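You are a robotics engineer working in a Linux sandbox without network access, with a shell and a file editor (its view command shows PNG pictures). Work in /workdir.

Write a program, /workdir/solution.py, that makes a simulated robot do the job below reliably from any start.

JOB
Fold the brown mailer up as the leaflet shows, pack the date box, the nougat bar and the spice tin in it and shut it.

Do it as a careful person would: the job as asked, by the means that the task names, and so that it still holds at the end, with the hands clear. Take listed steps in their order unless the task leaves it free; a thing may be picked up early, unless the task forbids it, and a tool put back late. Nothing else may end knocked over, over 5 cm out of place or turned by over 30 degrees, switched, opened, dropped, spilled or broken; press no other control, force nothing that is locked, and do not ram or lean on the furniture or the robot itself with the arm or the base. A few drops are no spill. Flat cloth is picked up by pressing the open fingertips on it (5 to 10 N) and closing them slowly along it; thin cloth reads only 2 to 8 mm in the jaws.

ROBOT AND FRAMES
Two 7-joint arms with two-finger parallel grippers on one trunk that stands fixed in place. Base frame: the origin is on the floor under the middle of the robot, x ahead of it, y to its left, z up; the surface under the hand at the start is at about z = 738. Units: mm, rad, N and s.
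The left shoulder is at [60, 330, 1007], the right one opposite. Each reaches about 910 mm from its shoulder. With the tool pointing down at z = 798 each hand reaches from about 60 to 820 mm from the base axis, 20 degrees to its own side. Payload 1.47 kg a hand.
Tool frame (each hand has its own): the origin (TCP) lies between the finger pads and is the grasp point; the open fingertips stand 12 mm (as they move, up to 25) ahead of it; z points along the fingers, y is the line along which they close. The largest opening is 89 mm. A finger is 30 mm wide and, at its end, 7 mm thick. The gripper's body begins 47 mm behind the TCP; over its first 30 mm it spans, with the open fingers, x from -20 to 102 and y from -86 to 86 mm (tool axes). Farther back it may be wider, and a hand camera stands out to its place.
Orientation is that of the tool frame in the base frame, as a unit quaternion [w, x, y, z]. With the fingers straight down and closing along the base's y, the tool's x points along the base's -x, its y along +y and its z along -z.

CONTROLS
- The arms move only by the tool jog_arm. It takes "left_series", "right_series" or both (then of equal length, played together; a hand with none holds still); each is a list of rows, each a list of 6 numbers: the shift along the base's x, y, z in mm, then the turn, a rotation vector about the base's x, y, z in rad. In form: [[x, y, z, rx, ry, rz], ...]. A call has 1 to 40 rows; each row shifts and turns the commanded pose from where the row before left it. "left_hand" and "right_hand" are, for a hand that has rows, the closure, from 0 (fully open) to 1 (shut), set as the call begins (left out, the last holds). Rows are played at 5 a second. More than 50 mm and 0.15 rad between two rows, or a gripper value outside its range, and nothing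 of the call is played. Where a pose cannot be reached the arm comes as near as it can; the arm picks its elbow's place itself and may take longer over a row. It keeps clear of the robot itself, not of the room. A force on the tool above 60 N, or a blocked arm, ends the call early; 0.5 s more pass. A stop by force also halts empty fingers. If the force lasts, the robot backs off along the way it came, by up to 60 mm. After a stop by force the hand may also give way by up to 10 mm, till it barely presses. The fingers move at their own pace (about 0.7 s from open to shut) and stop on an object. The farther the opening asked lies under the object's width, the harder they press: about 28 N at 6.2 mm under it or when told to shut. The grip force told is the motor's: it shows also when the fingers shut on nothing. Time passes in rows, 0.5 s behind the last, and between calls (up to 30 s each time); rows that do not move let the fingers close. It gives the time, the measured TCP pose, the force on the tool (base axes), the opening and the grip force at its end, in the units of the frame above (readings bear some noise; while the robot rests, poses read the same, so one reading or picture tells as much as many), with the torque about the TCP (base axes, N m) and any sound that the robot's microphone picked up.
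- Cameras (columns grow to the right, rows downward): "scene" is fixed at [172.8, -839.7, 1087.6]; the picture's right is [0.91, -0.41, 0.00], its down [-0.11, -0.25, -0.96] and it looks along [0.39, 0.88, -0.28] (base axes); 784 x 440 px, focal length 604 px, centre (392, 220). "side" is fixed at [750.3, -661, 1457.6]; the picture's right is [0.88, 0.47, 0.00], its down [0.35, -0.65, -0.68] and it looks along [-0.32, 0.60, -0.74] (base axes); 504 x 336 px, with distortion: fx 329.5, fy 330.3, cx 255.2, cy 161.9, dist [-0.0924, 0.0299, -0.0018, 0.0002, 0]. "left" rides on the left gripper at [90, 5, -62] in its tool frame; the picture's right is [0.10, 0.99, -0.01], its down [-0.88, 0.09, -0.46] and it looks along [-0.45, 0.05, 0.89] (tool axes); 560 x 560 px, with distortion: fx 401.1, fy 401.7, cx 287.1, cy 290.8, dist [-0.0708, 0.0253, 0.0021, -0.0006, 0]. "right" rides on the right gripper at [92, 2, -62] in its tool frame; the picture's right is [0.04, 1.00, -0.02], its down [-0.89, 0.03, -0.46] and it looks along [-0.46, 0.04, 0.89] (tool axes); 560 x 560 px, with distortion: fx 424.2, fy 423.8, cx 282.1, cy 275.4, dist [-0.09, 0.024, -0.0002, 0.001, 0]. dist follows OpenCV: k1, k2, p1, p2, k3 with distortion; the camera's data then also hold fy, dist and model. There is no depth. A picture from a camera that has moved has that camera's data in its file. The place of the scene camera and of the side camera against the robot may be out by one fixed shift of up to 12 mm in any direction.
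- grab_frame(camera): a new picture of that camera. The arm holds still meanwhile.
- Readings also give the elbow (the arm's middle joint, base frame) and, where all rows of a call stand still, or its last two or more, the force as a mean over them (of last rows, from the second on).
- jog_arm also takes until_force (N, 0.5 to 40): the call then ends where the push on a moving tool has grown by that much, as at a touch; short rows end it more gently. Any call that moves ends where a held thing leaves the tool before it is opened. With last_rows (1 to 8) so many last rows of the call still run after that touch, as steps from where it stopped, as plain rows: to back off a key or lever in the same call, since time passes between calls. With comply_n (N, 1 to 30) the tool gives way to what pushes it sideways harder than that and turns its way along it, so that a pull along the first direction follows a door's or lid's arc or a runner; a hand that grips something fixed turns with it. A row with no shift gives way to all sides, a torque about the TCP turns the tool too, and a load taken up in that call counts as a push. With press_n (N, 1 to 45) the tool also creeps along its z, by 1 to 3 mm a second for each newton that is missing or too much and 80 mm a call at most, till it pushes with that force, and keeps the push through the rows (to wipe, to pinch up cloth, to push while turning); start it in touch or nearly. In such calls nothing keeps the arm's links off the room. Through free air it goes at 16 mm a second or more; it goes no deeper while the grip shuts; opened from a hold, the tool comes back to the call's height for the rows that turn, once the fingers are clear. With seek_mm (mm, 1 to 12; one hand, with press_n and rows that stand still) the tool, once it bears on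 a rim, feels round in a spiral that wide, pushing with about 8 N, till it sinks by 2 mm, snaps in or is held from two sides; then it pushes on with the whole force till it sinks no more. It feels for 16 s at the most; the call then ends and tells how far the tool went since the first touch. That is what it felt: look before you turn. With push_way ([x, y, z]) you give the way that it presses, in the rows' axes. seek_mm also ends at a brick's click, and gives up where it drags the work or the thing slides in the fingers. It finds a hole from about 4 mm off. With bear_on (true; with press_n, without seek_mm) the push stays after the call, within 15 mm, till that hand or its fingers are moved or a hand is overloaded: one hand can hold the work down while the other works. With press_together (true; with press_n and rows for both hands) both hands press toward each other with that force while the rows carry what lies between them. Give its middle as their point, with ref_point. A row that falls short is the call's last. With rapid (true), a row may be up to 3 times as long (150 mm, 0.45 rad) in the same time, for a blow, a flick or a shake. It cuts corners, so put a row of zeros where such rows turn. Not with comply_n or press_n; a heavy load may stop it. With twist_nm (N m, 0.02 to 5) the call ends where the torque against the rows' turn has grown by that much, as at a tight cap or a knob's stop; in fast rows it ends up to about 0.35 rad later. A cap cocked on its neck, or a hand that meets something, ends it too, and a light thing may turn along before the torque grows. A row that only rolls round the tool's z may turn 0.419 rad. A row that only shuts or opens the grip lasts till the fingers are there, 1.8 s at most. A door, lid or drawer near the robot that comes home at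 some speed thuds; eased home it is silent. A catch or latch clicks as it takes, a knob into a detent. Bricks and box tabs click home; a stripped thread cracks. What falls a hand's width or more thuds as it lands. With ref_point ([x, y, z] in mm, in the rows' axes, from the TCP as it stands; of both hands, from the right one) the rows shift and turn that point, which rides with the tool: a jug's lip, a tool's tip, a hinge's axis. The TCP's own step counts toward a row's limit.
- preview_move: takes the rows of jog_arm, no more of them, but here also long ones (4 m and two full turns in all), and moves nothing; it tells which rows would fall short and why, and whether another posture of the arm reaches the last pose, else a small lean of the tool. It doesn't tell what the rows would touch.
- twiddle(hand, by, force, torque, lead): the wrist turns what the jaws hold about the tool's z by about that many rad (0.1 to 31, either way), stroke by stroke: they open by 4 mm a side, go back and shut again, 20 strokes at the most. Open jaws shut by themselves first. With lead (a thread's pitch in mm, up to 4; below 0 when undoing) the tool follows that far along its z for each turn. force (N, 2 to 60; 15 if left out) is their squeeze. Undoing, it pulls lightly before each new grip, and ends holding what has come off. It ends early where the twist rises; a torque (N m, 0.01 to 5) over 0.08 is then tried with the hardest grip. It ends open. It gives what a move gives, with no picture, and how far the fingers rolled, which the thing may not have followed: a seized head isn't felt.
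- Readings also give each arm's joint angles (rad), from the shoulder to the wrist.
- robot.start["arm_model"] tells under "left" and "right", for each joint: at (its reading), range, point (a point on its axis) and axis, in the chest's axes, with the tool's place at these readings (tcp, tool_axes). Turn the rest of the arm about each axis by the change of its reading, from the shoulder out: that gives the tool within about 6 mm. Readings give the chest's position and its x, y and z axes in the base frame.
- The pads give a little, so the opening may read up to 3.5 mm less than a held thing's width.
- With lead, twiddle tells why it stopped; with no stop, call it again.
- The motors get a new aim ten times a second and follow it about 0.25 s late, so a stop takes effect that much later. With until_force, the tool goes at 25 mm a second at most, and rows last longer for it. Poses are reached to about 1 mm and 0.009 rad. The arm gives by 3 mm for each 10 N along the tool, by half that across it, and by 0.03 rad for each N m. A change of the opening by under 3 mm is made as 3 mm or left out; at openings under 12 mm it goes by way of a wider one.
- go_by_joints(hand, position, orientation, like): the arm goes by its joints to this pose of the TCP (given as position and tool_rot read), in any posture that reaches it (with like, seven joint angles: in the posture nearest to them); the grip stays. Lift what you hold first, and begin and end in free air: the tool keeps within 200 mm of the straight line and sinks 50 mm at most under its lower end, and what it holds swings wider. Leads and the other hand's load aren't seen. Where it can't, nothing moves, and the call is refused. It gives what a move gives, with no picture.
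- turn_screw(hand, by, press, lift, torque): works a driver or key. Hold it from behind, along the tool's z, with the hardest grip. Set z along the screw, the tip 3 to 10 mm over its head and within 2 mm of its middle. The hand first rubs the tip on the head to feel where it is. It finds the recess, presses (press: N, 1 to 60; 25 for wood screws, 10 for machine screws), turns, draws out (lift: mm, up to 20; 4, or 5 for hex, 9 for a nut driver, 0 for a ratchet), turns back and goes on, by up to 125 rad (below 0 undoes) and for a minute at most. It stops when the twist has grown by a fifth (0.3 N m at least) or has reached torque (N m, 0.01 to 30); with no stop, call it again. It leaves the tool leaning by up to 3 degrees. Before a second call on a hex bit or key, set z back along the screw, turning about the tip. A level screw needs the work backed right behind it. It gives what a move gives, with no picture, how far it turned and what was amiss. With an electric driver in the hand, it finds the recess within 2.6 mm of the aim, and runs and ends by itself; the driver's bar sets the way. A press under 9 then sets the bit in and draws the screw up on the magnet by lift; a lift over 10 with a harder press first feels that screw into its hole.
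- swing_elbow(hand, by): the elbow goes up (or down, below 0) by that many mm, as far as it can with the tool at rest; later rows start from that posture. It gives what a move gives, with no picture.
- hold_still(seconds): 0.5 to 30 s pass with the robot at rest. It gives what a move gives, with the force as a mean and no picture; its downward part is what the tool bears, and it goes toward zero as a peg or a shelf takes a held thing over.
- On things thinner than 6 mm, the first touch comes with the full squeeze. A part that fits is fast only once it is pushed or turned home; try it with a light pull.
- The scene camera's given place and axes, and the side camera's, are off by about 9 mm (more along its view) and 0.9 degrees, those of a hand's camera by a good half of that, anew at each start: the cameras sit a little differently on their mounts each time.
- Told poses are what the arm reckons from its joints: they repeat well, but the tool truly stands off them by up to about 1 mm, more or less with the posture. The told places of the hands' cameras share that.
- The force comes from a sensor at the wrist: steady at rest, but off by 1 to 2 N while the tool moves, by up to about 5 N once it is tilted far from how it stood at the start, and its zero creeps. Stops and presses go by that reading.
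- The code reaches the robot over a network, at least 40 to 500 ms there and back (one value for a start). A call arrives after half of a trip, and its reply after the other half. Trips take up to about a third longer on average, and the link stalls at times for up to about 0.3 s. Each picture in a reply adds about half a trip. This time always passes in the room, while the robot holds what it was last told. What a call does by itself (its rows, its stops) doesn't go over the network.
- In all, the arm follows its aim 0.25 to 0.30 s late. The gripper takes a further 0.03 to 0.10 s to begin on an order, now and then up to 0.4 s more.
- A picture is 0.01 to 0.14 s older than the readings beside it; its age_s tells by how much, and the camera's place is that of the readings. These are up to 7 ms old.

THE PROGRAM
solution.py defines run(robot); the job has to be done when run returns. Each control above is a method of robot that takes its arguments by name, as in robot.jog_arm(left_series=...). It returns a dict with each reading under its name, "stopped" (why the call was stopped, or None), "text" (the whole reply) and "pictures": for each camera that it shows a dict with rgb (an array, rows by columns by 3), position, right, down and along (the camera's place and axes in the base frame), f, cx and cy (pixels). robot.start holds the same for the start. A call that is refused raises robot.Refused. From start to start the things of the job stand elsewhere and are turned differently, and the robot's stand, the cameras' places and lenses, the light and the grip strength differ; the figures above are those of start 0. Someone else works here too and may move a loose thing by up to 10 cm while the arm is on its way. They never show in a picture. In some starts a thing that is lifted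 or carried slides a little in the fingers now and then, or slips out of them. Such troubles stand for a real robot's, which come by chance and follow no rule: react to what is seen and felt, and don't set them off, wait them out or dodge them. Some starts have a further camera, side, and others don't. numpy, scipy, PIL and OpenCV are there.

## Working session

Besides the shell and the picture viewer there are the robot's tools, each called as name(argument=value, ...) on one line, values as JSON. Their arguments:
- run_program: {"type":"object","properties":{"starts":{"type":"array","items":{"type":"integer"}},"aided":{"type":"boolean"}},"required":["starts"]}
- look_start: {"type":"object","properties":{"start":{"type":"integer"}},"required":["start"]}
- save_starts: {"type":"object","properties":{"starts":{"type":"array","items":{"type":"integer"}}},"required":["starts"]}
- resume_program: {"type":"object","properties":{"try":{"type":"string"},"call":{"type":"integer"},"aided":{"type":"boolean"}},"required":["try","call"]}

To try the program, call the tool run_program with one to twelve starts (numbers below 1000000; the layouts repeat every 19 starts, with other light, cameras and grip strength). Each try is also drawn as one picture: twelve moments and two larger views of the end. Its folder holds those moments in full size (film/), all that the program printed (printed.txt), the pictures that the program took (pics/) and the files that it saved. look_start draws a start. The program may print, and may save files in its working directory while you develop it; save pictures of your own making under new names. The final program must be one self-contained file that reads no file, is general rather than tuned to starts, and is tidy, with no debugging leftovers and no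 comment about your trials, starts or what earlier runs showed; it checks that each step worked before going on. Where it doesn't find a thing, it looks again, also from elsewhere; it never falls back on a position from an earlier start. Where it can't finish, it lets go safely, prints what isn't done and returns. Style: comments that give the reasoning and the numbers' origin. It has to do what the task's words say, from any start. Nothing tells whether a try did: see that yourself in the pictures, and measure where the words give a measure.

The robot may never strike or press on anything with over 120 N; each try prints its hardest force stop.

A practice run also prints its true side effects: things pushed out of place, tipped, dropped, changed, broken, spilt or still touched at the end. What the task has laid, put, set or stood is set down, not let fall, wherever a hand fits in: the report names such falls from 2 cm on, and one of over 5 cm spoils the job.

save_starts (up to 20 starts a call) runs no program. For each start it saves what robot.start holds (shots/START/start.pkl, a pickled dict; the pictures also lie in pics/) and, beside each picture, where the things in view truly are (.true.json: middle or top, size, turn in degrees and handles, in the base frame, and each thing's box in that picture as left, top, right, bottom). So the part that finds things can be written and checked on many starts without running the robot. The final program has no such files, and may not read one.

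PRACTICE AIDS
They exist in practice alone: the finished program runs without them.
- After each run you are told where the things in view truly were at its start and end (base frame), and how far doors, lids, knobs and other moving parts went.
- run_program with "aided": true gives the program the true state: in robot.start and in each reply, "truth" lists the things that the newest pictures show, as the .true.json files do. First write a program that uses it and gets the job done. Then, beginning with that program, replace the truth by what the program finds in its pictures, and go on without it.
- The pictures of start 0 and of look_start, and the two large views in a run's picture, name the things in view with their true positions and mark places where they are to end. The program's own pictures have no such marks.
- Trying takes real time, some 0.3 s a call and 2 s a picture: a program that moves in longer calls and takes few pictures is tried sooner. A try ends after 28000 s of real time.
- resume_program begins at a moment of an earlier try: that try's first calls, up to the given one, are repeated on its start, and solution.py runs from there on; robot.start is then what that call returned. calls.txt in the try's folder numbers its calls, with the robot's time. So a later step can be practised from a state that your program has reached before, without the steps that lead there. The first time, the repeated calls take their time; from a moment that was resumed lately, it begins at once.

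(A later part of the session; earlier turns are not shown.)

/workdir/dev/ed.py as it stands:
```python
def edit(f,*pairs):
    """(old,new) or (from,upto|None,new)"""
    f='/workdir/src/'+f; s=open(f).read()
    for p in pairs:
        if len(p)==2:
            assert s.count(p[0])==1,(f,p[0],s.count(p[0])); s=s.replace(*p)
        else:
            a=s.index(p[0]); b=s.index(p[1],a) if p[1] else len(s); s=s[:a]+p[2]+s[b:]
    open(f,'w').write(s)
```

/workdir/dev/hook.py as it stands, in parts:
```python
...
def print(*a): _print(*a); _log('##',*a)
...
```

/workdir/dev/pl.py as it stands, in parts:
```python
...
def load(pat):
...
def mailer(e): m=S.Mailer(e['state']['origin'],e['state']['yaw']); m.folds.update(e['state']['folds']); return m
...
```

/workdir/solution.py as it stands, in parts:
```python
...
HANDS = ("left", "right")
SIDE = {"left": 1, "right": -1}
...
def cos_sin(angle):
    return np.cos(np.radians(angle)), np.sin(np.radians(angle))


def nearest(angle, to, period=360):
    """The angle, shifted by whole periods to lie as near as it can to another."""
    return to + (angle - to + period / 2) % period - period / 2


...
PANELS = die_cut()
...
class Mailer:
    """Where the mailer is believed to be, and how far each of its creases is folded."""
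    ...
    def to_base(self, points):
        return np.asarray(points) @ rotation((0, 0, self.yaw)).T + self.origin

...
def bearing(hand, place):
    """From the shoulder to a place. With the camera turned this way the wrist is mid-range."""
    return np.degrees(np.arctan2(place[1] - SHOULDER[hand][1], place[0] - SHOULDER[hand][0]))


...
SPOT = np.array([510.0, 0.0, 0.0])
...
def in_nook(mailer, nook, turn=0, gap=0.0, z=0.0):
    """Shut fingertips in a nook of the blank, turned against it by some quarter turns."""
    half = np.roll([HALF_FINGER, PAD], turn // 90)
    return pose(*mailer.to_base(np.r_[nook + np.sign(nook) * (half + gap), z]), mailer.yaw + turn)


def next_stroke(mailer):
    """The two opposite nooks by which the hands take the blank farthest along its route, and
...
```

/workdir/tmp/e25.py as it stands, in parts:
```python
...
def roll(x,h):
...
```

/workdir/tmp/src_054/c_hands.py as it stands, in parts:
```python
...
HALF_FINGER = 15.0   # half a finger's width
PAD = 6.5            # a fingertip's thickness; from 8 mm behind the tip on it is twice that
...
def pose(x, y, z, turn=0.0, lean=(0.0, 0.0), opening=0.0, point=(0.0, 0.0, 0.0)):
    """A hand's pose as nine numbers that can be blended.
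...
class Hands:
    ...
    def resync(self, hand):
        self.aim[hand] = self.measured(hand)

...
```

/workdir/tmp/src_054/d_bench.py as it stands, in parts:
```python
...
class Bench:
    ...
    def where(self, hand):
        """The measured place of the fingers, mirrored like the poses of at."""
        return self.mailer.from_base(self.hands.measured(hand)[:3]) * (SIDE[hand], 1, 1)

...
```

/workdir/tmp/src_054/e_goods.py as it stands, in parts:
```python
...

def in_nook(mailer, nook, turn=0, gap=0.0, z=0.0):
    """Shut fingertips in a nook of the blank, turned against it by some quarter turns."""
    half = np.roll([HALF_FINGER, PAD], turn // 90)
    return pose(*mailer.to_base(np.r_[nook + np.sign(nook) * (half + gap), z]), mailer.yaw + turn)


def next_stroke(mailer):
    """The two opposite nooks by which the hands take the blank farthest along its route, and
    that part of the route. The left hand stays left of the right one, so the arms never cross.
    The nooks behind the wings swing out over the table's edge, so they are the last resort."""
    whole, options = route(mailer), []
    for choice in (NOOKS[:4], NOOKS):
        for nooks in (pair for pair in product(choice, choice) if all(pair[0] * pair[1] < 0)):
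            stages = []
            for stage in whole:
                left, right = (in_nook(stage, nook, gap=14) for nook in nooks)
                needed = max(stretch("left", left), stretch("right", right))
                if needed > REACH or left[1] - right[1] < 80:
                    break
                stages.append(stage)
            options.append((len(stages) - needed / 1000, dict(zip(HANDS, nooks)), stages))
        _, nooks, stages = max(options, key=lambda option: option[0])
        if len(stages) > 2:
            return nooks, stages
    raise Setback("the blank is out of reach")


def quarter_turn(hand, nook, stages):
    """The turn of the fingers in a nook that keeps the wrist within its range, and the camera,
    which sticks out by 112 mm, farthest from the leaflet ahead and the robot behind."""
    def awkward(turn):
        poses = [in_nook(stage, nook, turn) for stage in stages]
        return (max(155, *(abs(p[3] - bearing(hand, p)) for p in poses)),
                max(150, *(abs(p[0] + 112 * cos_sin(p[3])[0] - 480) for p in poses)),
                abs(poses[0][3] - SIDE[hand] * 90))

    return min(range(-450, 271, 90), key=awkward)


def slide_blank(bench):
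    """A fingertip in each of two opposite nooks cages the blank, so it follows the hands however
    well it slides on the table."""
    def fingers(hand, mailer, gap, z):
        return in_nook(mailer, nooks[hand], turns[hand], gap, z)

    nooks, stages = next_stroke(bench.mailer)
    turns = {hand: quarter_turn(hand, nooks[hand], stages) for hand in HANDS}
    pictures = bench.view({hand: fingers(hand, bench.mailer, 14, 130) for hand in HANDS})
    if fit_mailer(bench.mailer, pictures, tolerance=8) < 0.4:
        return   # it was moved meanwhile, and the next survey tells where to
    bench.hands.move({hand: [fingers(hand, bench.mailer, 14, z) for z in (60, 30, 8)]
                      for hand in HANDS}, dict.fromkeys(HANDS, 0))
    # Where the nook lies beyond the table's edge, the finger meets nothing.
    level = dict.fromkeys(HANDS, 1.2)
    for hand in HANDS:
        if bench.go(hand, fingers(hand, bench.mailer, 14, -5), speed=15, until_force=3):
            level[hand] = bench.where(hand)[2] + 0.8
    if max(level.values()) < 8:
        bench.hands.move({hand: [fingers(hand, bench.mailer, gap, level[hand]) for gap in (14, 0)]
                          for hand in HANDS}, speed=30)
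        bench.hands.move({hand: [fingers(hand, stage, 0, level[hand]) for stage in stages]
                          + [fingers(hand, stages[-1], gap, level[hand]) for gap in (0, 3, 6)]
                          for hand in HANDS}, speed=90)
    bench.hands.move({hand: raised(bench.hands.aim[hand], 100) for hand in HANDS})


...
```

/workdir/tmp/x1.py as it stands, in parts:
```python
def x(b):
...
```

```bash
cd /workdir; sed 's/w0.0\/[0-9]*//; s/ x:[0-9]* t[0-9]*//' runs/055*/log.txt | grep -v "lift" | cut -c1-80
```

```text
== 1 x (try 0) call 21 t82
>> start nook moved [-0.2 -0.8]
 23 L[-367.7 200.0 341.6]F[0.3 -0.2 0.1]w89.0/0.1 
 24 R[154.1 -81.5 5.2]F[-0.1 0.2 -0.1] 
 25 R[154.1 -81.4 0.4]F[-0.0 0.2 0.0] stopped in row 4 (right hand): touch
 26 R[146.1 -76.3 1.4]F[0.0 0.1 0.1] 
 27 R[145.7 -72.6 1.5]F[-0.3 0.1 0.2] 
 28 R[146.4 -71.0 1.1]F[-0.0 -0.3 0.0] 
 29 R[146.6 -69.3 1.5]F[-0.0 -0.5 0.3] 
 30 R[146.2 -64.8 1.1]F[-0.0 -0.3 0.2] 
>> turn 90 level 0.8 gap 0 push y nook moved [-0.2 7.4]
 33 R[157.5 -81.6 6.2]F[-0.1 0.1 0.0] 
 34 R[157.5 -81.7 0.1]F[-0.3 0.1 0.1] stopped in row 4 (right hand): touch
 35 R[149.1 -76.6 1.0]F[-0.4 -0.0 0.1] 
 36 R[150.0 -73.3 1.1]F[-0.2 0.1 0.0] 
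 37 R[149.2 -71.0 0.9]F[-0.2 -0.1 0.0] 
 38 R[149.9 -69.1 0.9]F[-0.4 -0.1 -0.2] 
 39 R[149.5 -65.3 1.1]F[-0.1 0.1 -0.1] 
>> turn 90 level 0.8 gap 3 push y nook moved [2.2 7.4]
 42 R[154.3 -81.6 6.6]F[-0.4 0.2 0.1] 
 43 R[154.2 -81.7 0.2]F[-0.1 0.3 -0.1] stopped in row 4 (right hand): touch
 44 R[147.3 -76.0 0.2]F[1.0 -1.4 3.0] 
 45 R[147.0 -72.6 0.2]F[0.2 -1.2 2.8] 
 46 R[146.6 -71.7 0.1]F[0.6 -1.9 3.0] 
 47 R[146.7 -69.1 0.4]F[-0.1 -2.2 3.4] 
 48 R[146.5 -65.6 0.2]F[0.3 -2.3 3.7] 
>> turn 90 level -0.4 gap 0 push y nook moved [-0.2 7.1]
 51 R[184.8 -81.3 5.6]F[-0.3 0.1 0.0] 
 52 R[184.5 -81.3 0.3]F[-0.2 -0.0 0.5] stopped in row 4 (right hand): touch
 53 R[176.2 -73.0 1.3]F[-0.2 0.2 -0.1] 
 54 R[176.5 -68.6 1.5]F[-0.0 0.1 0.0] 
 55 R[175.9 -66.2 1.4]F[-0.3 0.1 -0.2] 
 56 R[176.5 -64.5 1.0]F[-0.1 0.2 -0.1] 
 57 R[176.5 -60.1 1.2]F[-0.2 0.2 -0.1] 
>> turn 90 level 0.8 gap 30 push y nook moved [2.6 6.9]
 60 R[162.7 -72.7 7.2]F[-0.2 0.0 -0.1] 
 61 R[162.7 -72.1 0.1]F[-0.0 0.1 0.1] stopped in row 4 (right hand): touch
 62 R[154.9 -68.6 1.2]F[-0.2 0.2 0.0] 
 63 R[154.8 -65.1 1.4]F[-0.1 0.0 0.1] 
 64 R[155.3 -63.3 1.3]F[-0.2 -0.2 0.1] 
 65 R[154.8 -61.2 1.4]F[0.1 -0.4 0.4] 
 66 R[155.1 -57.0 0.9]F[-0.1 -0.0 -0.1] 
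>> turn 0 level 0.8 gap 0 push y nook moved [-0.1 6.8]
 69 R[163.3 -77.3 6.3]F[0.0 0.2 -0.4] 
 70 R[163.4 -76.8 0.1]F[-0.3 0.1 0.2] stopped in row 4 (right hand): touch
 71 R[157.2 -68.8 1.0]F[-0.1 0.0 -0.2] 
 72 R[155.0 -69.2 1.5]F[-0.1 -0.0 -0.1] 
 73 R[152.9 -68.7 1.4]F[-0.1 0.2 -0.2] 
 74 R[150.7 -68.8 1.4]F[-0.0 0.1 -0.2] 
 75 R[146.8 -68.6 1.3]F[0.0 -0.1 -0.1] 
>> turn 0 level 0.8 gap 4 push x nook moved [-8.1 -1.4]
 78 R[163.6 -77.4 6.2]F[0.0 -0.1 0.1] 
 79 R[163.4 -77.4 0.1]F[-0.3 -0.1 0.1] stopped in row 4 (right hand): touch
 80 R[157.8 -69.0 0.2]F[-0.2 -0.1 0.0] 
 81 R[154.8 -68.3 -0.0]F[-0.0 -0.1 -0.1] 
 82 R[152.7 -68.7 0.3]F[0.1 -0.0 0.1] 
 83 R[151.1 -68.5 0.3]F[0.1 -0.3 -0.2] 
 84 R[147.3 -68.2 0.2]F[1.7 -0.6 2.2] 
>> turn 0 level -0.4 gap 4 push x nook moved [-7.1 -1.2]
 87 R[163.1 -72.4 6.2]F[-0.3 -0.2 -0.3] 
 88 R[163.3 -72.8 0.1]F[-0.0 -0.1 0.0] stopped in row 4 (right hand): touch
 89 R[158.3 -65.0 1.3]F[-0.3 -0.1 -0.2] 
 90 R[154.8 -65.3 1.2]F[-0.1 -0.0 -0.2] 
 91 R[152.9 -64.8 1.1]F[0.2 -0.2 -0.2] 
 92 R[150.8 -65.0 1.3]F[0.0 -0.1 0.1] 
 93 R[146.5 -65.2 1.0]F[-0.2 -0.1 0.1] 
>> turn 0 level 0.8 gap 0 push x nook moved [-8.1 -0.6]
 96 R[154.6 -84.1 5.5]F[0.1 -0.1 -0.3] 
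 97 R[154.7 -83.8 -0.0]F[-0.2 -0.1 -0.1] stopped in row 4 (right hand): touch
 98 R[148.9 -78.0 1.2]F[-0.1 -0.1 0.0] 
 99 R[145.7 -77.3 1.4]F[0.0 0.0 0.1] 
 100 R[144.6 -78.3 1.5]F[0.4 0.2 0.7] 
 101 R[143.0 -77.4 2.8]F[1.7 -0.9 3.2] 
 102 R[139.4 -77.3 3.0]F[1.7 -0.3 3.8] 
>> turn 90 level 0.8 gap 4 push x nook moved [-1.2 -0.3]
## The mailer is folded, packed and shut.
## end t200 real 148 cpu 1
```

```bash
cd /workdir
cat src/b_vision.py | sed -n 1,80p; ls shots/0 shots/0/pics; python - <<'E'
import json
t=json.load(open('/workdir/shots/0/pics/000_scene.true.json'))
print([x['name'] for x in (t if isinstance(t,list) else t['things'])] if 1 else '')
import pickle
s=pickle.load(open('/workdir/shots/0/start.pkl','rb'))
print([j['range'] for j in s['arm_model']['left']['joints']] if 'joints' in s['arm_model']['left'] else s['arm_model']['left'])
E
```

```text
# ---------------------------------------------------------------------------------------------
# Seeing

# Length and width of each of the goods as it lies flat; they differ by some percent.
GOODS = {"date box": (115, 46), "nougat bar": (95, 32), "spice tin": (52, 52)}
GOODS_HEIGHT = 18.0
# How much of a good must show its colour: green, pink, and the orange rim of the tin's pale lid.
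COLOUR_SHARE = {"date box": 0.1, "nougat bar": 0.3, "spice tin": 0.03}

Good = namedtuple("Good", "centre yaw length width")


class Picture:
    """A hand camera's picture. mount is that camera's shift and turn against its told place."""

    def __init__(self, data, mount):
        self.position = np.array(data["position"], float)
        self.axes = np.array([data["right"], data["down"], data["along"]], float)
        self.focal = np.array([data["f"], data.get("fy", data["f"])], float)
        self.centre = np.array([data["cx"], data["cy"]], float) - 0.5
        self.dist = np.array(data.get("dist", np.zeros(5)), float)
        self.mount = mount
        # Ratios of the colour channels hardly change in shadow. The warmth of the blue table
        # is about -0.4, that of brown card +0.4.
        smooth = cv2.GaussianBlur(np.asarray(data["rgb"], np.float32), (0, 0), 0.7)
        red, green, blue = np.log(smooth + 6).transpose(2, 0, 1)
        self.warmth = red - blue
        bluest = self.warmth <= np.percentile(self.warmth, 20)
        self.blue = self.warmth < min(0.42 * np.median(self.warmth[bluest]), -0.1)
        self.coloured = {"date box": np.minimum(green - red, green - blue) > 0.12,
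                         "nougat bar": (red - green > 0.1) & (blue - green > -0.09),
                         "spice tin": (red - green > 0.25) & (red - blue > 0.45)}
        # Shadow and gloss make the table's colour paler but keep its hue. What has another hue,
        # or is both pale and bright, as a glossy carton is, lies on the table or beyond it.
        tint = (red - green) + 1j * (blue - green)
        tint /= np.median(tint.real[bluest]) + 1j * np.median(tint.imag[bluest]) + 1e-6
        bright = green > np.median(green[bluest]) + 0.35
        self.foreign = (tint.real < np.where(bright, 0.3, 0.1)) | (np.abs(tint.imag) > 0.45)

    @property
    def eye(self):
        return self.position + self.mount[:3] @ self.axes

    def project(self, points):
        local = (points - self.eye) @ (rotation(self.mount[3:]) @ self.axes).T
        depth = np.maximum(local[..., 2], 1.0)
        x, y = local[..., 0] / depth, local[..., 1] / depth
        k1, k2, p1, p2, k3 = self.dist
        r = x * x + y * y
        gain = 1 + r * (k1 + r * (k2 + r * k3))
        gain = np.where(r < 1.5, gain, 10.0)   # the lens model holds only within the view
        bent = np.stack([x * gain + 2 * p1 * x * y + p2 * (r + 2 * x * x),
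                         y * gain + p1 * (r + 2 * y * y) + 2 * p2 * x * y], -1)
        return bent * self.focal + self.centre

    def sample(self, image, points):
        """The image's values where these points show; NaN outside the picture."""
        pixels = self.project(points)
        return map_coordinates(np.asarray(image, np.float32), [pixels[..., 1], pixels[..., 0]],
                               order=1, cval=np.nan)

    def onto(self, pixels, z):
        """Where the rays of these pixels meet the level z."""
        bent = (np.reshape(pixels, (-1, 1, 2)) - self.centre) / self.focal
        straight = cv2.undistortPoints(bent, np.eye(3), self.dist)[:, 0]
        rays = np.c_[straight, np.ones(len(straight))] @ rotation(self.mount[3:]) @ self.axes
        eye = self.eye
        return eye[:2] + rays[:, :2] * (z - eye[2]) / np.minimum(rays[:, 2:], -0.05)


def contrast(picture, points, outward):
    """For each edge point, how much it has card inside and table outside, from -1 to 1."""
    inside, outside = (np.clip(picture.sample(picture.warmth, points + way * outward), -0.2, 0.3)
                       for way in (-1, 1))
    return np.nan_to_num(inside - outside) / 0.5


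def search_mailer(mailer, pictures, reach, swing):
    """Try places within reach (x, y) and turns within swing, coarse to fine; keep the best."""
    for step, turn_step in ((20, 10), (6, 3)):
shots/0:
pics
start.pkl

shots/0/pics:
000_left.json
000_left.png
000_left.true.json
000_right.json
000_right.png
000_right.true.json
000_scene.json
000_scene.png
000_scene.true.json
000_side.json
000_side.png
000_side.true.json
['brown mailer', 'date box', 'brown mailer inside', 'nougat bar', 'spice tin', 'brown mailer tuck flap', 'brown mailer lid', 'brown mailer left lid wing', 'brown mailer back wall', 'brown mailer right lid wing', 'brown mailer left back ear', 'brown mailer right back ear', 'brown mailer left outer wall', 'brown mailer left front ear', 'brown mailer left wall top', 'brown mailer right outer wall']
{'at': [0.5873, -0.1213, -0.08221, 2.02929, -0.0103, 1.2336, -2.63196], 'range': [[-3.05433, 3.05433], [-2.02458, 2.05949], [-3.05433, 3.05433], [-0.05236, 3.15905], [-3.05433, 3.05433], [-1.65806, 3.10669], [-3.05433, 3.05433]], 'point': [[60.0, 330.0, 0.0], [60.0, 330.0, 0.0], [30.5, 349.6, 290.9], [76.1, 324.4, 297.2], [381.1, 155.1, 256.9], [381.1, 155.1, 256.9], [447.4, 118.1, 159.8]], 'axis': [[0.0, 0.0, -1.0], [0.5541, 0.8324, 0.0], [0.1007, -0.067, -0.9927], [0.4843, 0.8748, -0.0099], [-0.8239, 0.4599, 0.3312], [0.4874, 0.8732, -0.0002], [0.0004, 0.0, 1.0]], 'slides': [False, False, False, False, False, False, False], 'tcp': [447.4, 118.1, 10.0], 'tool_axes': [[-1.0, -0.0006, 0.0004], [-0.0006, 1.0, 0.0], [-0.0004, 0.0, -1.0]]}
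```

```bash
cd /workdir; dev/mk final; cat > tmp/plan.py <<'E'
import json,glob,sys
sys.path.insert(0,'.')
from solution import *
import solution as S
def qt(hand,nook,stages,step,lim):
    def awkward(turn):
        poses = [in_nook(stage, nook, turn) for stage in stages]
        return (max(lim, *(abs(p[3] - bearing(hand, p)) for p in poses)),
                max(150, *(abs(p[0] + 112 * cos_sin(p[3])[0] - 480) for p in poses)),
                abs(poses[0][3] - SIDE[hand] * 90))
    return min(range(-540, 361, step), key=awkward)
for s in range(19):
    T={}
    for f in glob.glob(f'shots/{s}/pics/*.true.json'):
        t=json.load(open(f)); T.update({x['name']:x for x in (t if isinstance(t,list) else t['things'])})
    m=T['brown mailer']; 
    out=''
    for step,lim in ((90,155),(180,165)):
        M=Mailer((*m['centre'][:2],m['centre'][2]-1.5),nearest(m['yaw'],90))
        bx=max(M.to_base(np.insert(p.outline,2,0,axis=1))[:,0].max() for p in PANELS.values())
        if step==90: out+='%2d (%d,%d,%d) bx %d'%(s,*M.origin[:2],M.yaw,bx)
        out+=' ||'
        for k in range(4):
            nooks,st=next_stroke(M); cx=[];w=[];cams={}
            for h in HANDS:
                t=qt(h,nooks[h],st,step,lim); ps=[in_nook(g,nooks[h],t) for g in st]
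                cx+=[p[0]+112*cos_sin(p[3])[0] for p in ps]; w+=[abs(p[3]-bearing(h,p)) for p in ps]
                cams[h]=np.array([p[:2]+112*np.array(cos_sin(p[3])) for p in ps])
            out+=' %s cam %d..%d w%d d%d;'%('W' if any(n[1]>100 for n in nooks.values()) else '',min(cx),max(cx),max(w),np.linalg.norm(cams['left']-cams['right'],axis=1).min())
            M=st[-1]
            if abs(M.yaw-90)<1 and np.linalg.norm(M.origin[:2]-SPOT[:2])<3: break
    print(out)
E
python tmp/plan.py
```

```text
 0 (526,-83,13) bx 744 ||  cam 444..575 w139 d155; ||  cam 444..575 w139 d155;
 1 (469,206,-30) bx 680 ||  cam 416..615 w76 d191;  cam 435..575 w143 d155; ||  cam 416..741 w68 d336;  cam 435..575 w143 d155;
 2 (453,-156,-68) bx 730 ||  cam 415..607 w78 d191;  cam 440..575 w141 d155; ||  cam 415..744 w90 d336;  cam 440..575 w141 d155;
 3 (509,-17,79) bx 640 ||  cam 394..623 w127 d549; ||  cam 394..623 w127 d549;
 4 (518,61,258) bx 799 ||  cam 415..607 w78 d191;  cam 440..575 w141 d155; ||  cam 405..744 w103 d336;  cam 440..575 w141 d155;
 5 (557,-170,107) bx 697 ||  cam 445..575 w139 d549; ||  cam 445..575 w139 d549;
 6 (457,-199,256) bx 738 ||  cam 415..607 w80 d191;  cam 442..575 w140 d155; ||  cam 414..745 w120 d336;  cam 442..575 w140 d155;
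 7 (487,98,193) bx 705 ||  cam 415..638 w78 d191;  cam 441..575 w141 d155; ||  cam 415..745 w66 d336;  cam 441..575 w141 d155;
 8 (482,-111,-39) bx 708 ||  cam 415..620 w77 d191;  cam 439..575 w141 d155; ||  cam 415..744 w64 d336;  cam 439..575 w141 d155;
 9 (534,62,212) bx 749 ||  cam 415..652 w139 d314;  cam 442..575 w140 d155; ||  cam 415..745 w66 d336;  cam 442..575 w140 d155;
10 (449,-32,169) bx 667 ||  cam 419..575 w147 d155; ||  cam 419..575 w147 d155;
11 (479,86,262) bx 760 ||  cam 415..607 w78 d191;  cam 441..575 w141 d155; ||  cam 385..745 w109 d336;  cam 441..575 w141 d155;
12 (449,134,-53) bx 705 ||  cam 415..607 w78 d191;  cam 440..575 w141 d155; ||  cam 415..744 w87 d336;  cam 440..575 w141 d155;
13 (600,165,168) bx 818 || W cam 389..659 w71 d225; || W cam 285..575 w151 d290;
14 (456,-60,12) bx 674 ||  cam 427..575 w140 d155; ||  cam 427..575 w140 d155;
15 (510,-46,-64) bx 783 ||  cam 415..608 w77 d191;  cam 439..575 w142 d155; ||  cam 415..744 w85 d336;  cam 439..575 w142 d155;
16 (548,-117,22) bx 764 ||  cam 445..575 w132 d155; ||  cam 445..575 w132 d155;
17 (603,-1,118) bx 755 ||  cam 436..575 w136 d336; ||  cam 436..575 w136 d336;
18 (476,-28,-84) bx 756 ||  cam 415..607 w77 d191;  cam 439..575 w142 d155; ||  cam 375..744 w112 d336;  cam 439..575 w142 d155;
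```

```bash
cd /workdir; sed -i 's/left\[1\] - right\[1\] < 80/left[1] - right[1] < 120/' src/e_goods.py; dev/mk final; sed -i 's/for step,lim in ((90,155),(180,165))/for step,lim in ((180,168),)/; s/if step==90: out/out/' tmp/plan.py; python tmp/plan.py
```

```text
 0 (526,-83,13) bx 744 ||  cam 444..575 w139 d155;
 1 (469,206,-30) bx 680 ||  cam 417..511 w161 d155;  cam 425..575 w147 d155;
 2 (453,-156,-68) bx 730 ||  cam 371..515 w163 d155;  cam 430..575 w145 d155;
 3 (509,-17,79) bx 640 ||  cam 394..623 w127 d549;
 4 (518,61,258) bx 799 ||  cam 358..572 w163 d155;  cam 430..575 w145 d155;
 5 (557,-170,107) bx 697 ||  cam 445..575 w139 d549;
 6 (457,-199,256) bx 738 ||  cam 360..509 w160 d155;  cam 422..575 w148 d155;
 7 (487,98,193) bx 705 ||  cam 417..514 w160 d155;  cam 421..575 w149 d155;
 8 (482,-111,-39) bx 708 ||  cam 416..515 w163 d155;  cam 429..575 w145 d155;
 9 (534,62,212) bx 749 ||  cam 417..536 w160 d155;  cam 422..575 w148 d155;
10 (449,-32,169) bx 667 ||  cam 419..575 w147 d155;
11 (479,86,262) bx 760 ||  cam 354..537 w160 d155;  cam 421..575 w149 d155;
12 (449,134,-53) bx 705 ||  cam 395..516 w163 d155;  cam 430..575 w145 d155;
13 (600,165,168) bx 818 || W cam 285..575 w151 d290;
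14 (456,-60,12) bx 674 ||  cam 427..575 w140 d155;
15 (510,-46,-64) bx 783 ||  cam 377..549 w163 d155;  cam 429..575 w146 d155;
16 (548,-117,22) bx 764 ||  cam 445..575 w132 d155;
17 (603,-1,118) bx 755 ||  cam 436..575 w136 d336;
18 (476,-28,-84) bx 756 ||  cam 352..536 w163 d155;  cam 429..575 w146 d155;
```

```bash
cd /workdir; python - <<'E'
import sys; sys.path.insert(0,'dev')
from ed import edit
edit('e_goods.py',
('''def in_nook(mailer, nook, turn=0, gap=0.0, z=0.0):
    """Shut fingertips in a nook of the blank, turned against it by some quarter turns."""
    half = np.roll([HALF_FINGER, PAD], turn // 90)
    return pose(*mailer.to_base(np.r_[nook + np.sign(nook) * (half + gap), z]), mailer.yaw + turn)
''','''def in_nook(mailer, nook, turn=0, gap=0.0, z=0.0):
    """Shut fingertips in a nook of the blank, turned against it by some half turns. It is always
    their narrow side that faces the ear, because a finger's broad back rides up on an ear."""
    off = np.sign(nook) * (HALF_FINGER + gap, PAD + gap)
    return pose(*mailer.to_base(np.r_[nook + off, z]), mailer.yaw + turn)
'''),
('def quarter_turn(','def half_turns('),
('max(155, *(abs','max(168, *(abs'),
('range(-450, 271, 90)','range(-540, 361, 180)'),
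('quarter_turn(hand, nooks[hand], stages)','half_turns(hand, nooks[hand], stages)'),
('''    level = dict.fromkeys(HANDS, 1.2)
''','''    level = dict.fromkeys(HANDS, 1.0)
'''),
('''            level[hand] = bench.where(hand)[2] + 0.8
''','''            level[hand] = bench.where(hand)[2] + 0.7
        bench.hands.resync(hand)
'''),
('''                          for hand in HANDS}, speed=90)
''','''                          for hand in HANDS}, until_force=6)
'''))
E
dev/mk last=1 tries=3
```

```text
(no output)
```

run_program(starts=[2,7,13], aided=true)

```text
start 2: the program ran to its end; ended at 299 s after 135 calls; force stops 0; side effects: none; picture: runs/056_start2/film.png
truly, at the start (base frame, mm): brown mailer middle [453.0, -156.0, 736.0], turned -68.0 degrees; date box middle [678.0, -286.0, 744.0], turned -138.0 degrees; brown mailer inside top [457.0, -155.0, 738.0], turned -68.0 degrees; nougat bar middle [700.0, 283.0, 743.0], turned 36.0 degrees; spice tin middle [420.0, -398.0, 744.0], turned 11.0 degrees; brown mailer right front ear middle [418.0, -292.0, 736.0], turned to -0.0 degrees (shut 90.0, open 0.0); brown mailer right wall top middle [511.0, -297.0, 736.0], turned to 0.0 degrees (shut 90.0, open 0.0); brown mailer right inner wall middle [523.0, -327.0, 736.0], turned to 0.0 degrees (shut 90.0, open 0.0); brown mailer right outer wall middle [499.0, -267.0, 736.0], turned to -0.0 degrees (shut 90.0, open 0.0); brown mailer left inner wall middle [383.0, 14.0, 736.0], turned to 0.0 degrees (shut 90.0, open 0.0); brown mailer left wall top middle [395.0, -15.0, 736.0], turned to 0.0 degrees (shut 90.0, open 0.0); brown mailer front wall middle [374.0, -189.0, 736.0], turned to 0.0 degrees (shut 90.0, open 0.0); brown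 mailer left outer wall middle [407.0, -45.0, 736.0], turned to -0.0 degrees (shut 90.0, open 0.0); brown mailer left back ear middle [488.0, -20.0, 736.0], turned to 0.0 degrees (shut 90.0, open 0.0); brown mailer right back ear middle [573.0, -228.0, 736.0], turned to 0.0 degrees (shut 90.0, open 0.0); brown mailer left front ear middle [332.0, -84.0, 736.0], turned to -0.0 degrees (shut 90.0, open 0.0)
truly, at the end (base frame, mm): brown mailer middle [510.0, -1.0, 736.0], turned 90.0 degrees; date box middle [678.0, -286.0, 744.0], turned -138.0 degrees; brown mailer inside top [506.0, -1.0, 738.0], turned 90.0 degrees; nougat bar middle [700.0, 283.0, 743.0], turned 36.0 degrees; spice tin middle [400.0, -420.0, 744.0], turned -34.0 degrees; brown mailer left inner wall middle [510.0, -185.0, 736.0], turned to 0.0 degrees (shut 90.0, open 0.0); brown mailer left wall top middle [510.0, -153.0, 736.0], turned to 0.1 degrees (shut 90.0, open 0.0); brown mailer right inner wall middle [511.0, 183.0, 736.0], turned to 0.1 degrees (shut 90.0, open 0.0); brown mailer right wall top middle [511.0, 152.0, 736.0], turned to 0.2 degrees (shut 90.0, open 0.0); brown mailer left outer wall middle [510.0, -121.0, 736.0], turned to 0.0 degrees (shut 90.0, open 0.0); brown mailer right outer wall middle [511.0, 119.0, 736.0], turned to 0.0 degrees (shut 90.0, open 0.0); brown mailer left front ear middle [594.0, -113.0, 736.0], turned to 0.1 degrees (shut 90.0, open 0.0); brown mailer right front ear middle [595.0, 111.0, 736.0], turned to 0.7 degrees (shut 90.0, open 0.0); brown mailer left back ear middle [426.0, -113.0, 737.0], turned to 1.2 degrees (shut 90.0, open 0.0); brown mailer right back ear middle [427.0, 112.0, 736.0], turned to 0.5 degrees (shut 90.0, open 0.0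)
truly, parts that move: brown mailer right front ear turns from 90 (shut) to 0 (open) degrees: -0 at the start, -0.1 to 1.3 on the way, 0.7 at the end; brown mailer right wall top turns from 90 (shut) to 0 (open) degrees: 0 at the start, 0 to 0.2 on the way, 0.2 at the end; brown mailer right inner wall turns from 90 (shut) to 0 (open) degrees: 0 at the start, 0 to 0.1 on the way, 0.1 at the end; brown mailer right outer wall turns from 90 (shut) to 0 (open) degrees: -0 at the start, -0 to 0.1 on the way, 0 at the end; brown mailer left inner wall turns from 90 (shut) to 0 (open) degrees: 0 at the start, 0 to 0 on the way, 0 at the end; brown mailer left wall top turns from 90 (shut) to 0 (open) degrees: 0 at the start, 0 to 0.1 on the way, 0.1 at the end; brown mailer front wall turns from 90 (shut) to 0 (open) degrees: 0 at the start, 0 to 0 on the way, 0 at the end; brown mailer left outer wall turns from 90 (shut) to 0 (open) degrees: -0 at the start, -2.8 to -0 on the way, 0 at the end
The mailer is folded, packed and shut.

start 7: the program ran to its end; ended at 435 s after 215 calls; force stops 0; side effects: none; picture: runs/056_start7/film.png
truly, at the start (base frame, mm): brown mailer middle [487.0, 98.0, 736.0], turned -167.0 degrees; date box middle [582.0, -391.0, 744.0], turned 117.0 degrees; brown mailer inside top [488.0, 94.0, 738.0], turned -167.0 degrees; nougat bar middle [539.0, 413.0, 743.0], turned -158.0 degrees; spice tin middle [472.0, -254.0, 744.0], turned 109.0 degrees; brown mailer right lid wing middle [427.0, -91.0, 736.0], turned to 0.0 degrees (shut 90.0, open 0.0); brown mailer tuck flap middle [544.0, -145.0, 736.0], turned to -0.0 degrees (shut 90.0, open 0.0); brown mailer lid middle [525.0, -67.0, 736.0], turned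 to -0.0 degrees (shut 90.0, open 0.0); brown mailer right back ear middle [397.0, -9.0, 736.0], turned to 0.0 degrees (shut 90.0, open 0.0); brown mailer back wall middle [506.0, 15.0, 736.0], turned to -0.0 degrees (shut 90.0, open 0.0); brown mailer left lid wing middle [624.0, -45.0, 736.0], turned to 0.0 degrees (shut 90.0, open 0.0); brown mailer front wall middle [467.0, 181.0, 736.0], turned to 0.0 degrees (shut 90.0, open 0.0); brown mailer right front ear middle [358.0, 155.0, 736.0], turned to -0.0 degrees (shut 90.0, open 0.0); brown mailer right outer wall middle [370.0, 71.0, 736.0], turned to -0.0 degrees (shut 90.0, open 0.0); brown mailer right wall top middle [338.0, 64.0, 736.0], turned to -0.0 degrees (shut 90.0, open 0.0); brown mailer right inner wall middle [307.0, 56.0, 736.0], turned to -0.0 degrees (shut 90.0, open 0.0)
truly, at the end (base frame, mm): brown mailer middle [511.0, 0.0, 736.0], turned 90.0 degrees; date box middle [582.0, -391.0, 744.0], turned 117.0 degrees; brown mailer inside top [507.0, 0.0, 738.0], turned 90.0 degrees; nougat bar middle [539.0, 413.0, 743.0], turned -158.0 degrees; spice tin middle [428.0, -321.0, 744.0], turned 64.0 degrees; brown mailer right inner wall middle [510.0, 184.0, 736.0], turned to 0.0 degrees (shut 90.0, open 0.0); brown mailer right wall top middle [510.0, 152.0, 736.0], turned to 0.0 degrees (shut 90.0, open 0.0); brown mailer left inner wall middle [511.0, -184.0, 736.0], turned to -0.0 degrees (shut 90.0, open 0.0); brown mailer left wall top middle [511.0, -153.0, 736.0], turned to 0.2 degrees (shut 90.0, open 0.0); brown mailer right outer wall middle [510.0, 120.0, 736.0], turned to 0.0 degrees (shut 90.0, open 0.0); brown mailer left outer wall middle [511.0, -120.0, 736.0], turned to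 0.0 degrees (shut 90.0, open 0.0); brown mailer right front ear middle [595.0, 112.0, 736.0], turned to 0.1 degrees (shut 90.0, open 0.0); brown mailer left front ear middle [595.0, -112.0, 736.0], turned to 0.1 degrees (shut 90.0, open 0.0); brown mailer right back ear middle [426.0, 112.0, 736.0], turned to 0.0 degrees (shut 90.0, open 0.0); brown mailer left back ear middle [427.0, -113.0, 736.0], turned to 0.0 degrees (shut 90.0, open 0.0)
truly, parts that move: brown mailer right lid wing turns from 90 (shut) to 0 (open) degrees: 0 at the start, 0 to 0 on the way, 0 at the end; brown mailer tuck flap turns from 90 (shut) to 0 (open) degrees: -0 at the start, -0 to -0 on the way, 0 at the end; brown mailer lid turns from 90 (shut) to 0 (open) degrees: -0 at the start, -0 to -0 on the way, 0 at the end; brown mailer right back ear turns from 90 (shut) to 0 (open) degrees: 0 at the start, -0.4 to 0.3 on the way, 0 at the end; brown mailer back wall turns from 90 (shut) to 0 (open) degrees: -0 at the start, -0.1 to -0 on the way, -0 at the end; brown mailer left lid wing turns from 90 (shut) to 0 (open) degrees: 0 at the start, 0 to 0.1 on the way, 0.1 at the end; brown mailer front wall turns from 90 (shut) to 0 (open) degrees: 0 at the start, 0 to 0.1 on the way, -0 at the end; brown mailer right front ear turns from 90 (shut) to 0 (open) degrees: -0 at the start, -0 to 0.1 on the way, 0.1 at the end
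Setback while trying to lay the blank out: the blank doesn't come to lie free at the spot
The mailer is folded, packed and shut.

start 13: the program ran to its end; ended at 246 s after 132 calls; force stops 0; side effects: none; picture: runs/056_start13/film.png
truly, at the start (base frame, mm): brown mailer middle [600.0, 165.0, 745.0], turned 168.0 degrees; date box middle [757.0, -125.0, 752.0], turned 172.0 degrees; brown mailer inside top [599.0, 161.0, 746.0], turned 168.0 degrees; nougat bar middle [550.0, 461.0, 752.0], turned 17.0 degrees; spice tin middle [602.0, -245.0, 752.0], turned -80.0 degrees; brown mailer right front ear middle [507.0, 270.0, 745.0], turned to -0.0 degrees (shut 90.0, open 0.0); brown mailer right inner wall middle [419.0, 202.0, 745.0], turned to 0.0 degrees (shut 90.0, open 0.0); brown mailer right wall top middle [451.0, 196.0, 745.0], turned to 0.0 degrees (shut 90.0, open 0.0); brown mailer right outer wall middle [482.0, 189.0, 745.0], turned to -0.0 degrees (shut 90.0, open 0.0); brown mailer front wall middle [617.0, 248.0, 745.0], turned to 0.0 degrees (shut 90.0, open 0.0); brown mailer right back ear middle [473.0, 105.0, 745.0], turned to 0.0 degrees (shut 90.0, open 0.0); brown mailer back wall middle [582.0, 81.0, 745.0], turned to -0.0 degrees (shut 90.0, open 0.0); brown mailer right lid wing middle [466.0, 19.0, 745.0], turned to 0.0 degrees (shut 90.0, open 0.0); brown mailer left front ear middle [727.0, 224.0, 745.0], turned to -0.0 degrees (shut 90.0, open 0.0); brown mailer left outer wall middle [717.0, 140.0, 745.0], turned to -0.0 degrees (shut 90.0, open 0.0); brown mailer lid middle [565.0, -1.0, 745.0], turned to -0.0 degrees (shut 90.0, open 0.0)
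truly, at the end (base frame, mm): brown mailer middle [510.0, 0.0, 745.0], turned 90.0 degrees; date box middle [710.0, -296.0, 752.0], turned 91.0 degrees; brown mailer inside top [506.0, 0.0, 746.0], turned 90.0 degrees; nougat bar middle [550.0, 461.0, 752.0], turned 17.0 degrees; spice tin middle [606.0, -308.0, 752.0], turned -80.0 degrees; brown mailer left inner wall middle [509.0, -184.0, 745.0], turned to -0.0 degrees (shut 90.0, open 0.0); brown mailer left wall top middle [509.0, -152.0, 745.0], turned to 0.0 degrees (shut 90.0, open 0.0); brown mailer right inner wall middle [510.0, 185.0, 745.0], turned to 0.0 degrees (shut 90.0, open 0.0); brown mailer right wall top middle [510.0, 153.0, 745.0], turned to 0.0 degrees (shut 90.0, open 0.0); brown mailer left outer wall middle [510.0, -120.0, 745.0], turned to 0.0 degrees (shut 90.0, open 0.0); brown mailer right outer wall middle [510.0, 120.0, 745.0], turned to 0.0 degrees (shut 90.0, open 0.0); brown mailer left front ear middle [594.0, -112.0, 745.0], turned to 0.2 degrees (shut 90.0, open 0.0); brown mailer right front ear middle [594.0, 112.0, 745.0], turned to 0.5 degrees (shut 90.0, open 0.0); brown mailer left back ear middle [425.0, -112.0, 745.0], turned to 0.3 degrees (shut 90.0, open 0.0); brown mailer right back ear middle [426.0, 113.0, 745.0], turned to 0.0 degrees (shut 90.0, open 0.0)
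truly, parts that move: brown mailer right front ear turns from 90 (shut) to 0 (open) degrees: -0 at the start, -0 to 0.5 on the way, 0.5 at the end; brown mailer right inner wall turns from 90 (shut) to 0 (open) degrees: 0 at the start, 0 to 0 on the way, 0 at the end; brown mailer right wall top turns from 90 (shut) to 0 (open) degrees: 0 at the start, 0 to 0 on the way, 0 at the end; brown mailer right outer wall turns from 90 (shut) to 0 (open) degrees: -0 at the start, -0 to -0 on the way, 0 at the end; brown mailer front wall turns from 90 (shut) to 0 (open) degrees: 0 at the start, 0 to 0 on the way, 0 at the end; brown mailer right back ear turns from 90 (shut) to 0 (open) degrees: 0 at the start, 0 to 0 on the way, 0 at the end; brown mailer back wall turns from 90 (shut) to 0 (open) degrees: -0 at the start, -0 to -0 on the way, -0 at the end; brown mailer right lid wing turns from 90 (shut) to 0 (open) degrees: 0 at the start, 0 to 0 on the way, 0 at the end
The mailer is folded, packed and shut.
```

```bash
cd /workdir; cat > dev/sl <<'E'
#!/bin/bash
# sl RUNPAT: strokes of slide_blank
for r in /workdir/runs/$1*; do echo == $r; grep -h "slide_blank\|survey \[" $r/log.txt | awk '/slide_blank/{a[n++]=$0} /survey \[/{ if(n>=4){if(V){print a[n-5]; print a[n-4]}; print a[n-3]; print a[n-2]}; n=0; print}' V=$2 | sed 's/w0.0\/[0-9]*//g; s/slide_blank//' | cut -c1-130; done
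E
chmod +x dev/sl; dev/sl 056_start2; dev/sl 056_start7 1 | head -34;  dev/sl 056_start7 | tail -12; dev/sl 056_start13
```

```text
== /workdir/runs/056_start2
@8 survey [459.6 -167.0 738.0 -66.8] err[6.6 -10.8 1.0] sh[0.63] 
@27 survey [453.1 -157.0 734.7 -67.5] err[0.1 -0.8 0.3] sh[0.84] 
@45 survey [453.0 -157.0 734.7 -67.5] err[-0.0 -0.8 0.3] sh[0.84] 
 52 :983 t98 L[-155.3 65.6 0.5]F[-1 1 -0] R[154.8 -65.1 0.8]F[1 -1 1] 
 53 :985 t104 L[-269.1 79.0 0.9]F[-0 1 0] R[41.1 -50.6 0.8]F[1 -0 -0] stopped in row 10 (right hand): touch
@60 survey [422.3 -46.7 734.7 -67.5] err[-0.6 -0.6 0.3] sh[0.91 0.79] 
 67 :983 t133 L[-155.0 65.1 0.6]F[-0 1 -0] R[155.1 -65.0 0.6]F[1 -0 0] 
 68 :985 t139 L[-176.1 4.7 1.2]F[0 0 0] R[160.0 12.6 1.3]F[-0 0 0] stopped in row 10 (left hand): touch
@75 survey [426.9 -36.3 734.7 -43.5] err[-0.1 -0.2 0.1] sh[0.83 0.76] 
 82 :983 t168 L[-154.9 65.0 0.4]F[0 0 0] R[155.5 -65.0 0.8]F[-0 -0 0] 
 83 :985 t172 L[-150.7 9.0 0.3]F[0 -1 0] R[185.0 -1.7 0.6]F[0 -0 -0] stopped in row 8 (right hand): touch
@90 survey [442.1 -46.3 734.7 -22.4] err[-0.0 -0.3 0.4] sh[0.79 0.77] 
 97 :983 t203 L[-154.9 64.8 1.6]F[1 -0 0] R[155.0 -64.8 0.7]F[-0 0 -0] 
 98 :985 t208 L[-151.9 12.9 1.6]F[1 -0 1] R[183.4 -7.6 0.8]F[-0 -0 -0] stopped in row 8 (right hand): touch
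@105 survey [456.0 -38.2 734.7 -7.7] err[0.3 -0.2 -0.2] sh[0.85 0.74] 
 112 :983 t239 L[-155.0 64.6 1.6]F[0 -0 0] R[155.9 -65.4 0.9]F[-0 -0 -0] 
 113 :985 t242 L[-155.9 32.5 1.4]F[-0 -0 0] R[169.5 -53.9 0.1]F[-0 0 -0] stopped in row 6 (right hand): touch
@120 survey [460.9 -49.1 734.7 0.4] err[0.5 -0.4 -0.0] sh[0.83 0.74] 
 127 :983 t274 L[154.9 64.7 0.9]F[1 -0 0] R[-155.2 -65.3 0.7]F[-1 -0 -0] 
 128 :985 t288 L[-20.4 209.6 0.5]F[0 -0 0] R[120.1 -114.8 1.1]F[-0 0 -0] 
@135 survey [510.0 -1.0 734.7 89.8] err[-0.3 -0.3 0.1] sh[0.82 0.78] 
== /workdir/runs/056_start7
@8 survey [494.1 98.4 738.0 193.4] err[7.2 0.4 0.0] sh[0.56] 
@27 survey [487.8 98.9 734.9 193.1] err[0.9 0.9 -0.2] sh[0.82] 
@45 survey [487.8 99.1 734.9 193.1] err[0.9 1.1 -0.2] sh[0.82] 
 50 :979 t89 L[-169.9 -79.4 0.1]F[1 0 0] stopped in row 5 (left hand): touch
 51 :979 t91 R[169.9 79.6 -0.4]F[-0 -0 0] stopped in row 5 (right hand): touch
 52 :983 t93 L[-154.8 -64.7 1.0]F[1 0 1] R[154.9 65.5 0.3]F[-0 -0 -0] 
 53 :985 t95 L[-145.4 -57.3 1.3]F[1 0 0] R[166.0 74.5 -0.1]F[0 -0 0] stopped in row 3 (left hand): touch
@60 survey [479.2 87.8 734.9 193.5] err[1.0 0.8 0.2] sh[0.74 0.81] 
 65 :979 t120 L[-169.8 -79.8 0.1]F[1 0 0] stopped in row 5 (left hand): touch
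 66 :979 t122 R[169.3 80.4 -0.4]F[0 -0 0] stopped in row 5 (right hand): touch
 67 :983 t124 L[-154.9 -65.0 1.5]F[1 0 0] R[155.8 65.5 0.1]F[0 -0 -0] 
 68 :985 t126 L[-141.4 -53.4 2.7]F[2 2 3] R[169.8 76.5 0.4]F[0 -0 0] stopped in row 4 (left hand): touch
@75 survey [468.3 74.4 734.9 194.1] err[1.1 1.0 -0.1] sh[0.75 0.79] 
 80 :979 t152 L[-170.6 -81.1 0.2]F[1 0 0] stopped in row 5 (left hand): touch
 81 :979 t154 R[166.6 77.4 -0.3]F[0 -0 1] stopped in row 5 (right hand): touch
 82 :983 t155 L[-154.8 -64.9 1.1]F[0 0 0] R[155.7 65.3 0.1]F[0 -0 -0] 
 83 :985 t157 L[-149.9 -60.5 0.6]F[1 0 0] R[161.0 69.9 0.2]F[-0 -0 0] stopped in row 3 (left hand): touch
@90 survey [465.0 68.2 734.9 194.1] err[1.0 1.3 -0.1] sh[0.75 0.79] 
 95 :979 t182 L[-168.0 -80.8 0.1]F[1 1 0] stopped in row 5 (left hand): touch
 96 :979 t184 R[167.1 78.2 -0.2]F[0 -0 0] stopped in row 5 (right hand): touch
 97 :983 t186 L[-155.3 -64.9 0.7]F[1 0 -0] R[156.1 65.0 0.6]F[0 -0 -0] 
 98 :985 t188 L[-142.1 -54.2 2.7]F[1 1 0] R[170.5 77.9 0.5]F[0 -1 -0] stopped in row 4 (left hand): touch
@105 survey [454.6 54.3 734.9 194.9] err[1.0 0.9 -0.1] sh[0.76 0.77] 
 110 :979 t214 L[-166.9 -77.7 0.1]F[1 0 -0] stopped in row 5 (left hand): touch
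 111 :979 t216 R[168.9 78.1 -5.4]F[-0 -0 -0] 
 112 :983 t217 L[-154.6 -64.9 1.2]F[1 1 -0] R[155.3 65.1 1.4]F[0 -0 -0] 
 113 :985 t219 L[-148.0 -58.9 3.0]F[1 1 4] R[162.5 68.4 1.5]F[-0 -0 -0] stopped in row 4 (left hand): touch
@120 survey [450.3 50.0 734.9 194.6] err[1.2 0.9 0.2] sh[0.77 0.76] 
 125 :979 t245 L[-170.0 -79.4 -0.0]F[2 1 0] stopped in row 5 (left hand): touch
 126 :979 t246 R[170.3 78.6 -4.6]F[0 -0 -0] 
 127 :983 t248 L[-155.2 -65.2 1.1]F[0 0 0] R[154.9 64.9 1.1]F[0 -0 -0] 
 128 :985 t250 L[-154.1 -62.4 2.7]F[1 1 4] R[156.4 65.0 1.5]F[0 0 -1] stopped in row 4 (left hand): touch
@135 survey [449.2 49.7 734.9 194.6] err[1.1 0.9 0.0] sh[0.77 0.76] 
 162 :983 t316 L[-155.6 -65.1 0.8]F[1 1 -0] R[155.3 64.6 1.1]F[0 -0 -0] 
 163 :985 t318 L[-158.9 -60.0 1.2]F[1 1 -0] R[155.8 60.0 0.5]F[0 -0 -0] stopped in row 4 (left hand): touch
@170 survey [450.9 51.0 734.9 192.3] err[0.8 1.1 0.1] sh[0.77 0.75] 
 177 :983 t347 L[-155.0 -64.5 0.8]F[2 1 -0] R[155.2 64.7 1.0]F[-0 -0 -0] 
 178 :985 t349 L[-157.7 -58.4 0.3]F[1 1 -0] R[155.5 62.0 1.3]F[0 -0 -1] stopped in row 4 (left hand): touch
@185 survey [452.2 49.3 734.9 190.9] err[0.8 1.0 0.2] sh[0.76 0.76] 
 192 :983 t378 L[-155.2 -65.0 0.5]F[0 0 -0] R[155.0 65.1 0.5]F[1 -1 -0] 
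 193 :985 t382 L[-176.3 -26.4 2.9]F[2 1 0] R[154.4 28.7 1.4]F[-0 -1 -0] stopped in row 7 (left hand): touch
@200 survey [464.6 51.0 734.9 177.7] err[1.2 0.6 0.0] sh[0.77 0.75] 
 207 :983 t411 L[154.6 -65.4 1.0]F[1 1 -0] R[-154.7 65.0 -0.2]F[0 -0 -0] 
 208 :985 t425 L[-115.1 -114.2 1.0]F[0 1 -0] R[15.5 212.1 0.2]F[0 -0 -0] 
@215 survey [511.8 0.7 734.9 90.2] err[0.8 0.7 0.2] sh[0.79 0.78] 
== /workdir/runs/056_start13
@8 survey [597.7 167.9 738.0 168.1] err[-2.0 3.0 -0.2] sh[0.95] 
@27 survey [600.2 165.2 743.5 168.4] err[-0.0 0.6 0.1] sh[0.94] 
 34 :983 t74 L[155.6 -65.3 0.3]F[1 -1 0] R[-94.9 224.5 1.4]F[-1 1 -0] 
 35 :985 t90 L[107.7 -2.8 -0.0]F[-0 0 0] R[183.1 371.8 1.4]F[-0 -0 0] stopped in row 26 (left hand): touch
@42 survey [504.1 21.3 743.5 116.0] err[0.4 0.2 0.2] sh[0.96 0.69] 
 49 :983 t115 L[155.0 -65.1 0.6]F[1 -0 0] R[-155.5 65.2 1.5]F[-1 0 -0] 
 50 :985 t121 L[93.4 -131.0 0.2]F[-0 -0 0] R[-133.7 137.8 0.9]F[0 0 -0] 
@57 survey [509.8 0.6 743.5 90.0] err[-0.2 0.3 -0.0] sh[0.73 0.68] 
@132 survey [509.9 0.6 743.5 89.9] err[-0.1 0.3 -0.1] sh[0.68] 
```

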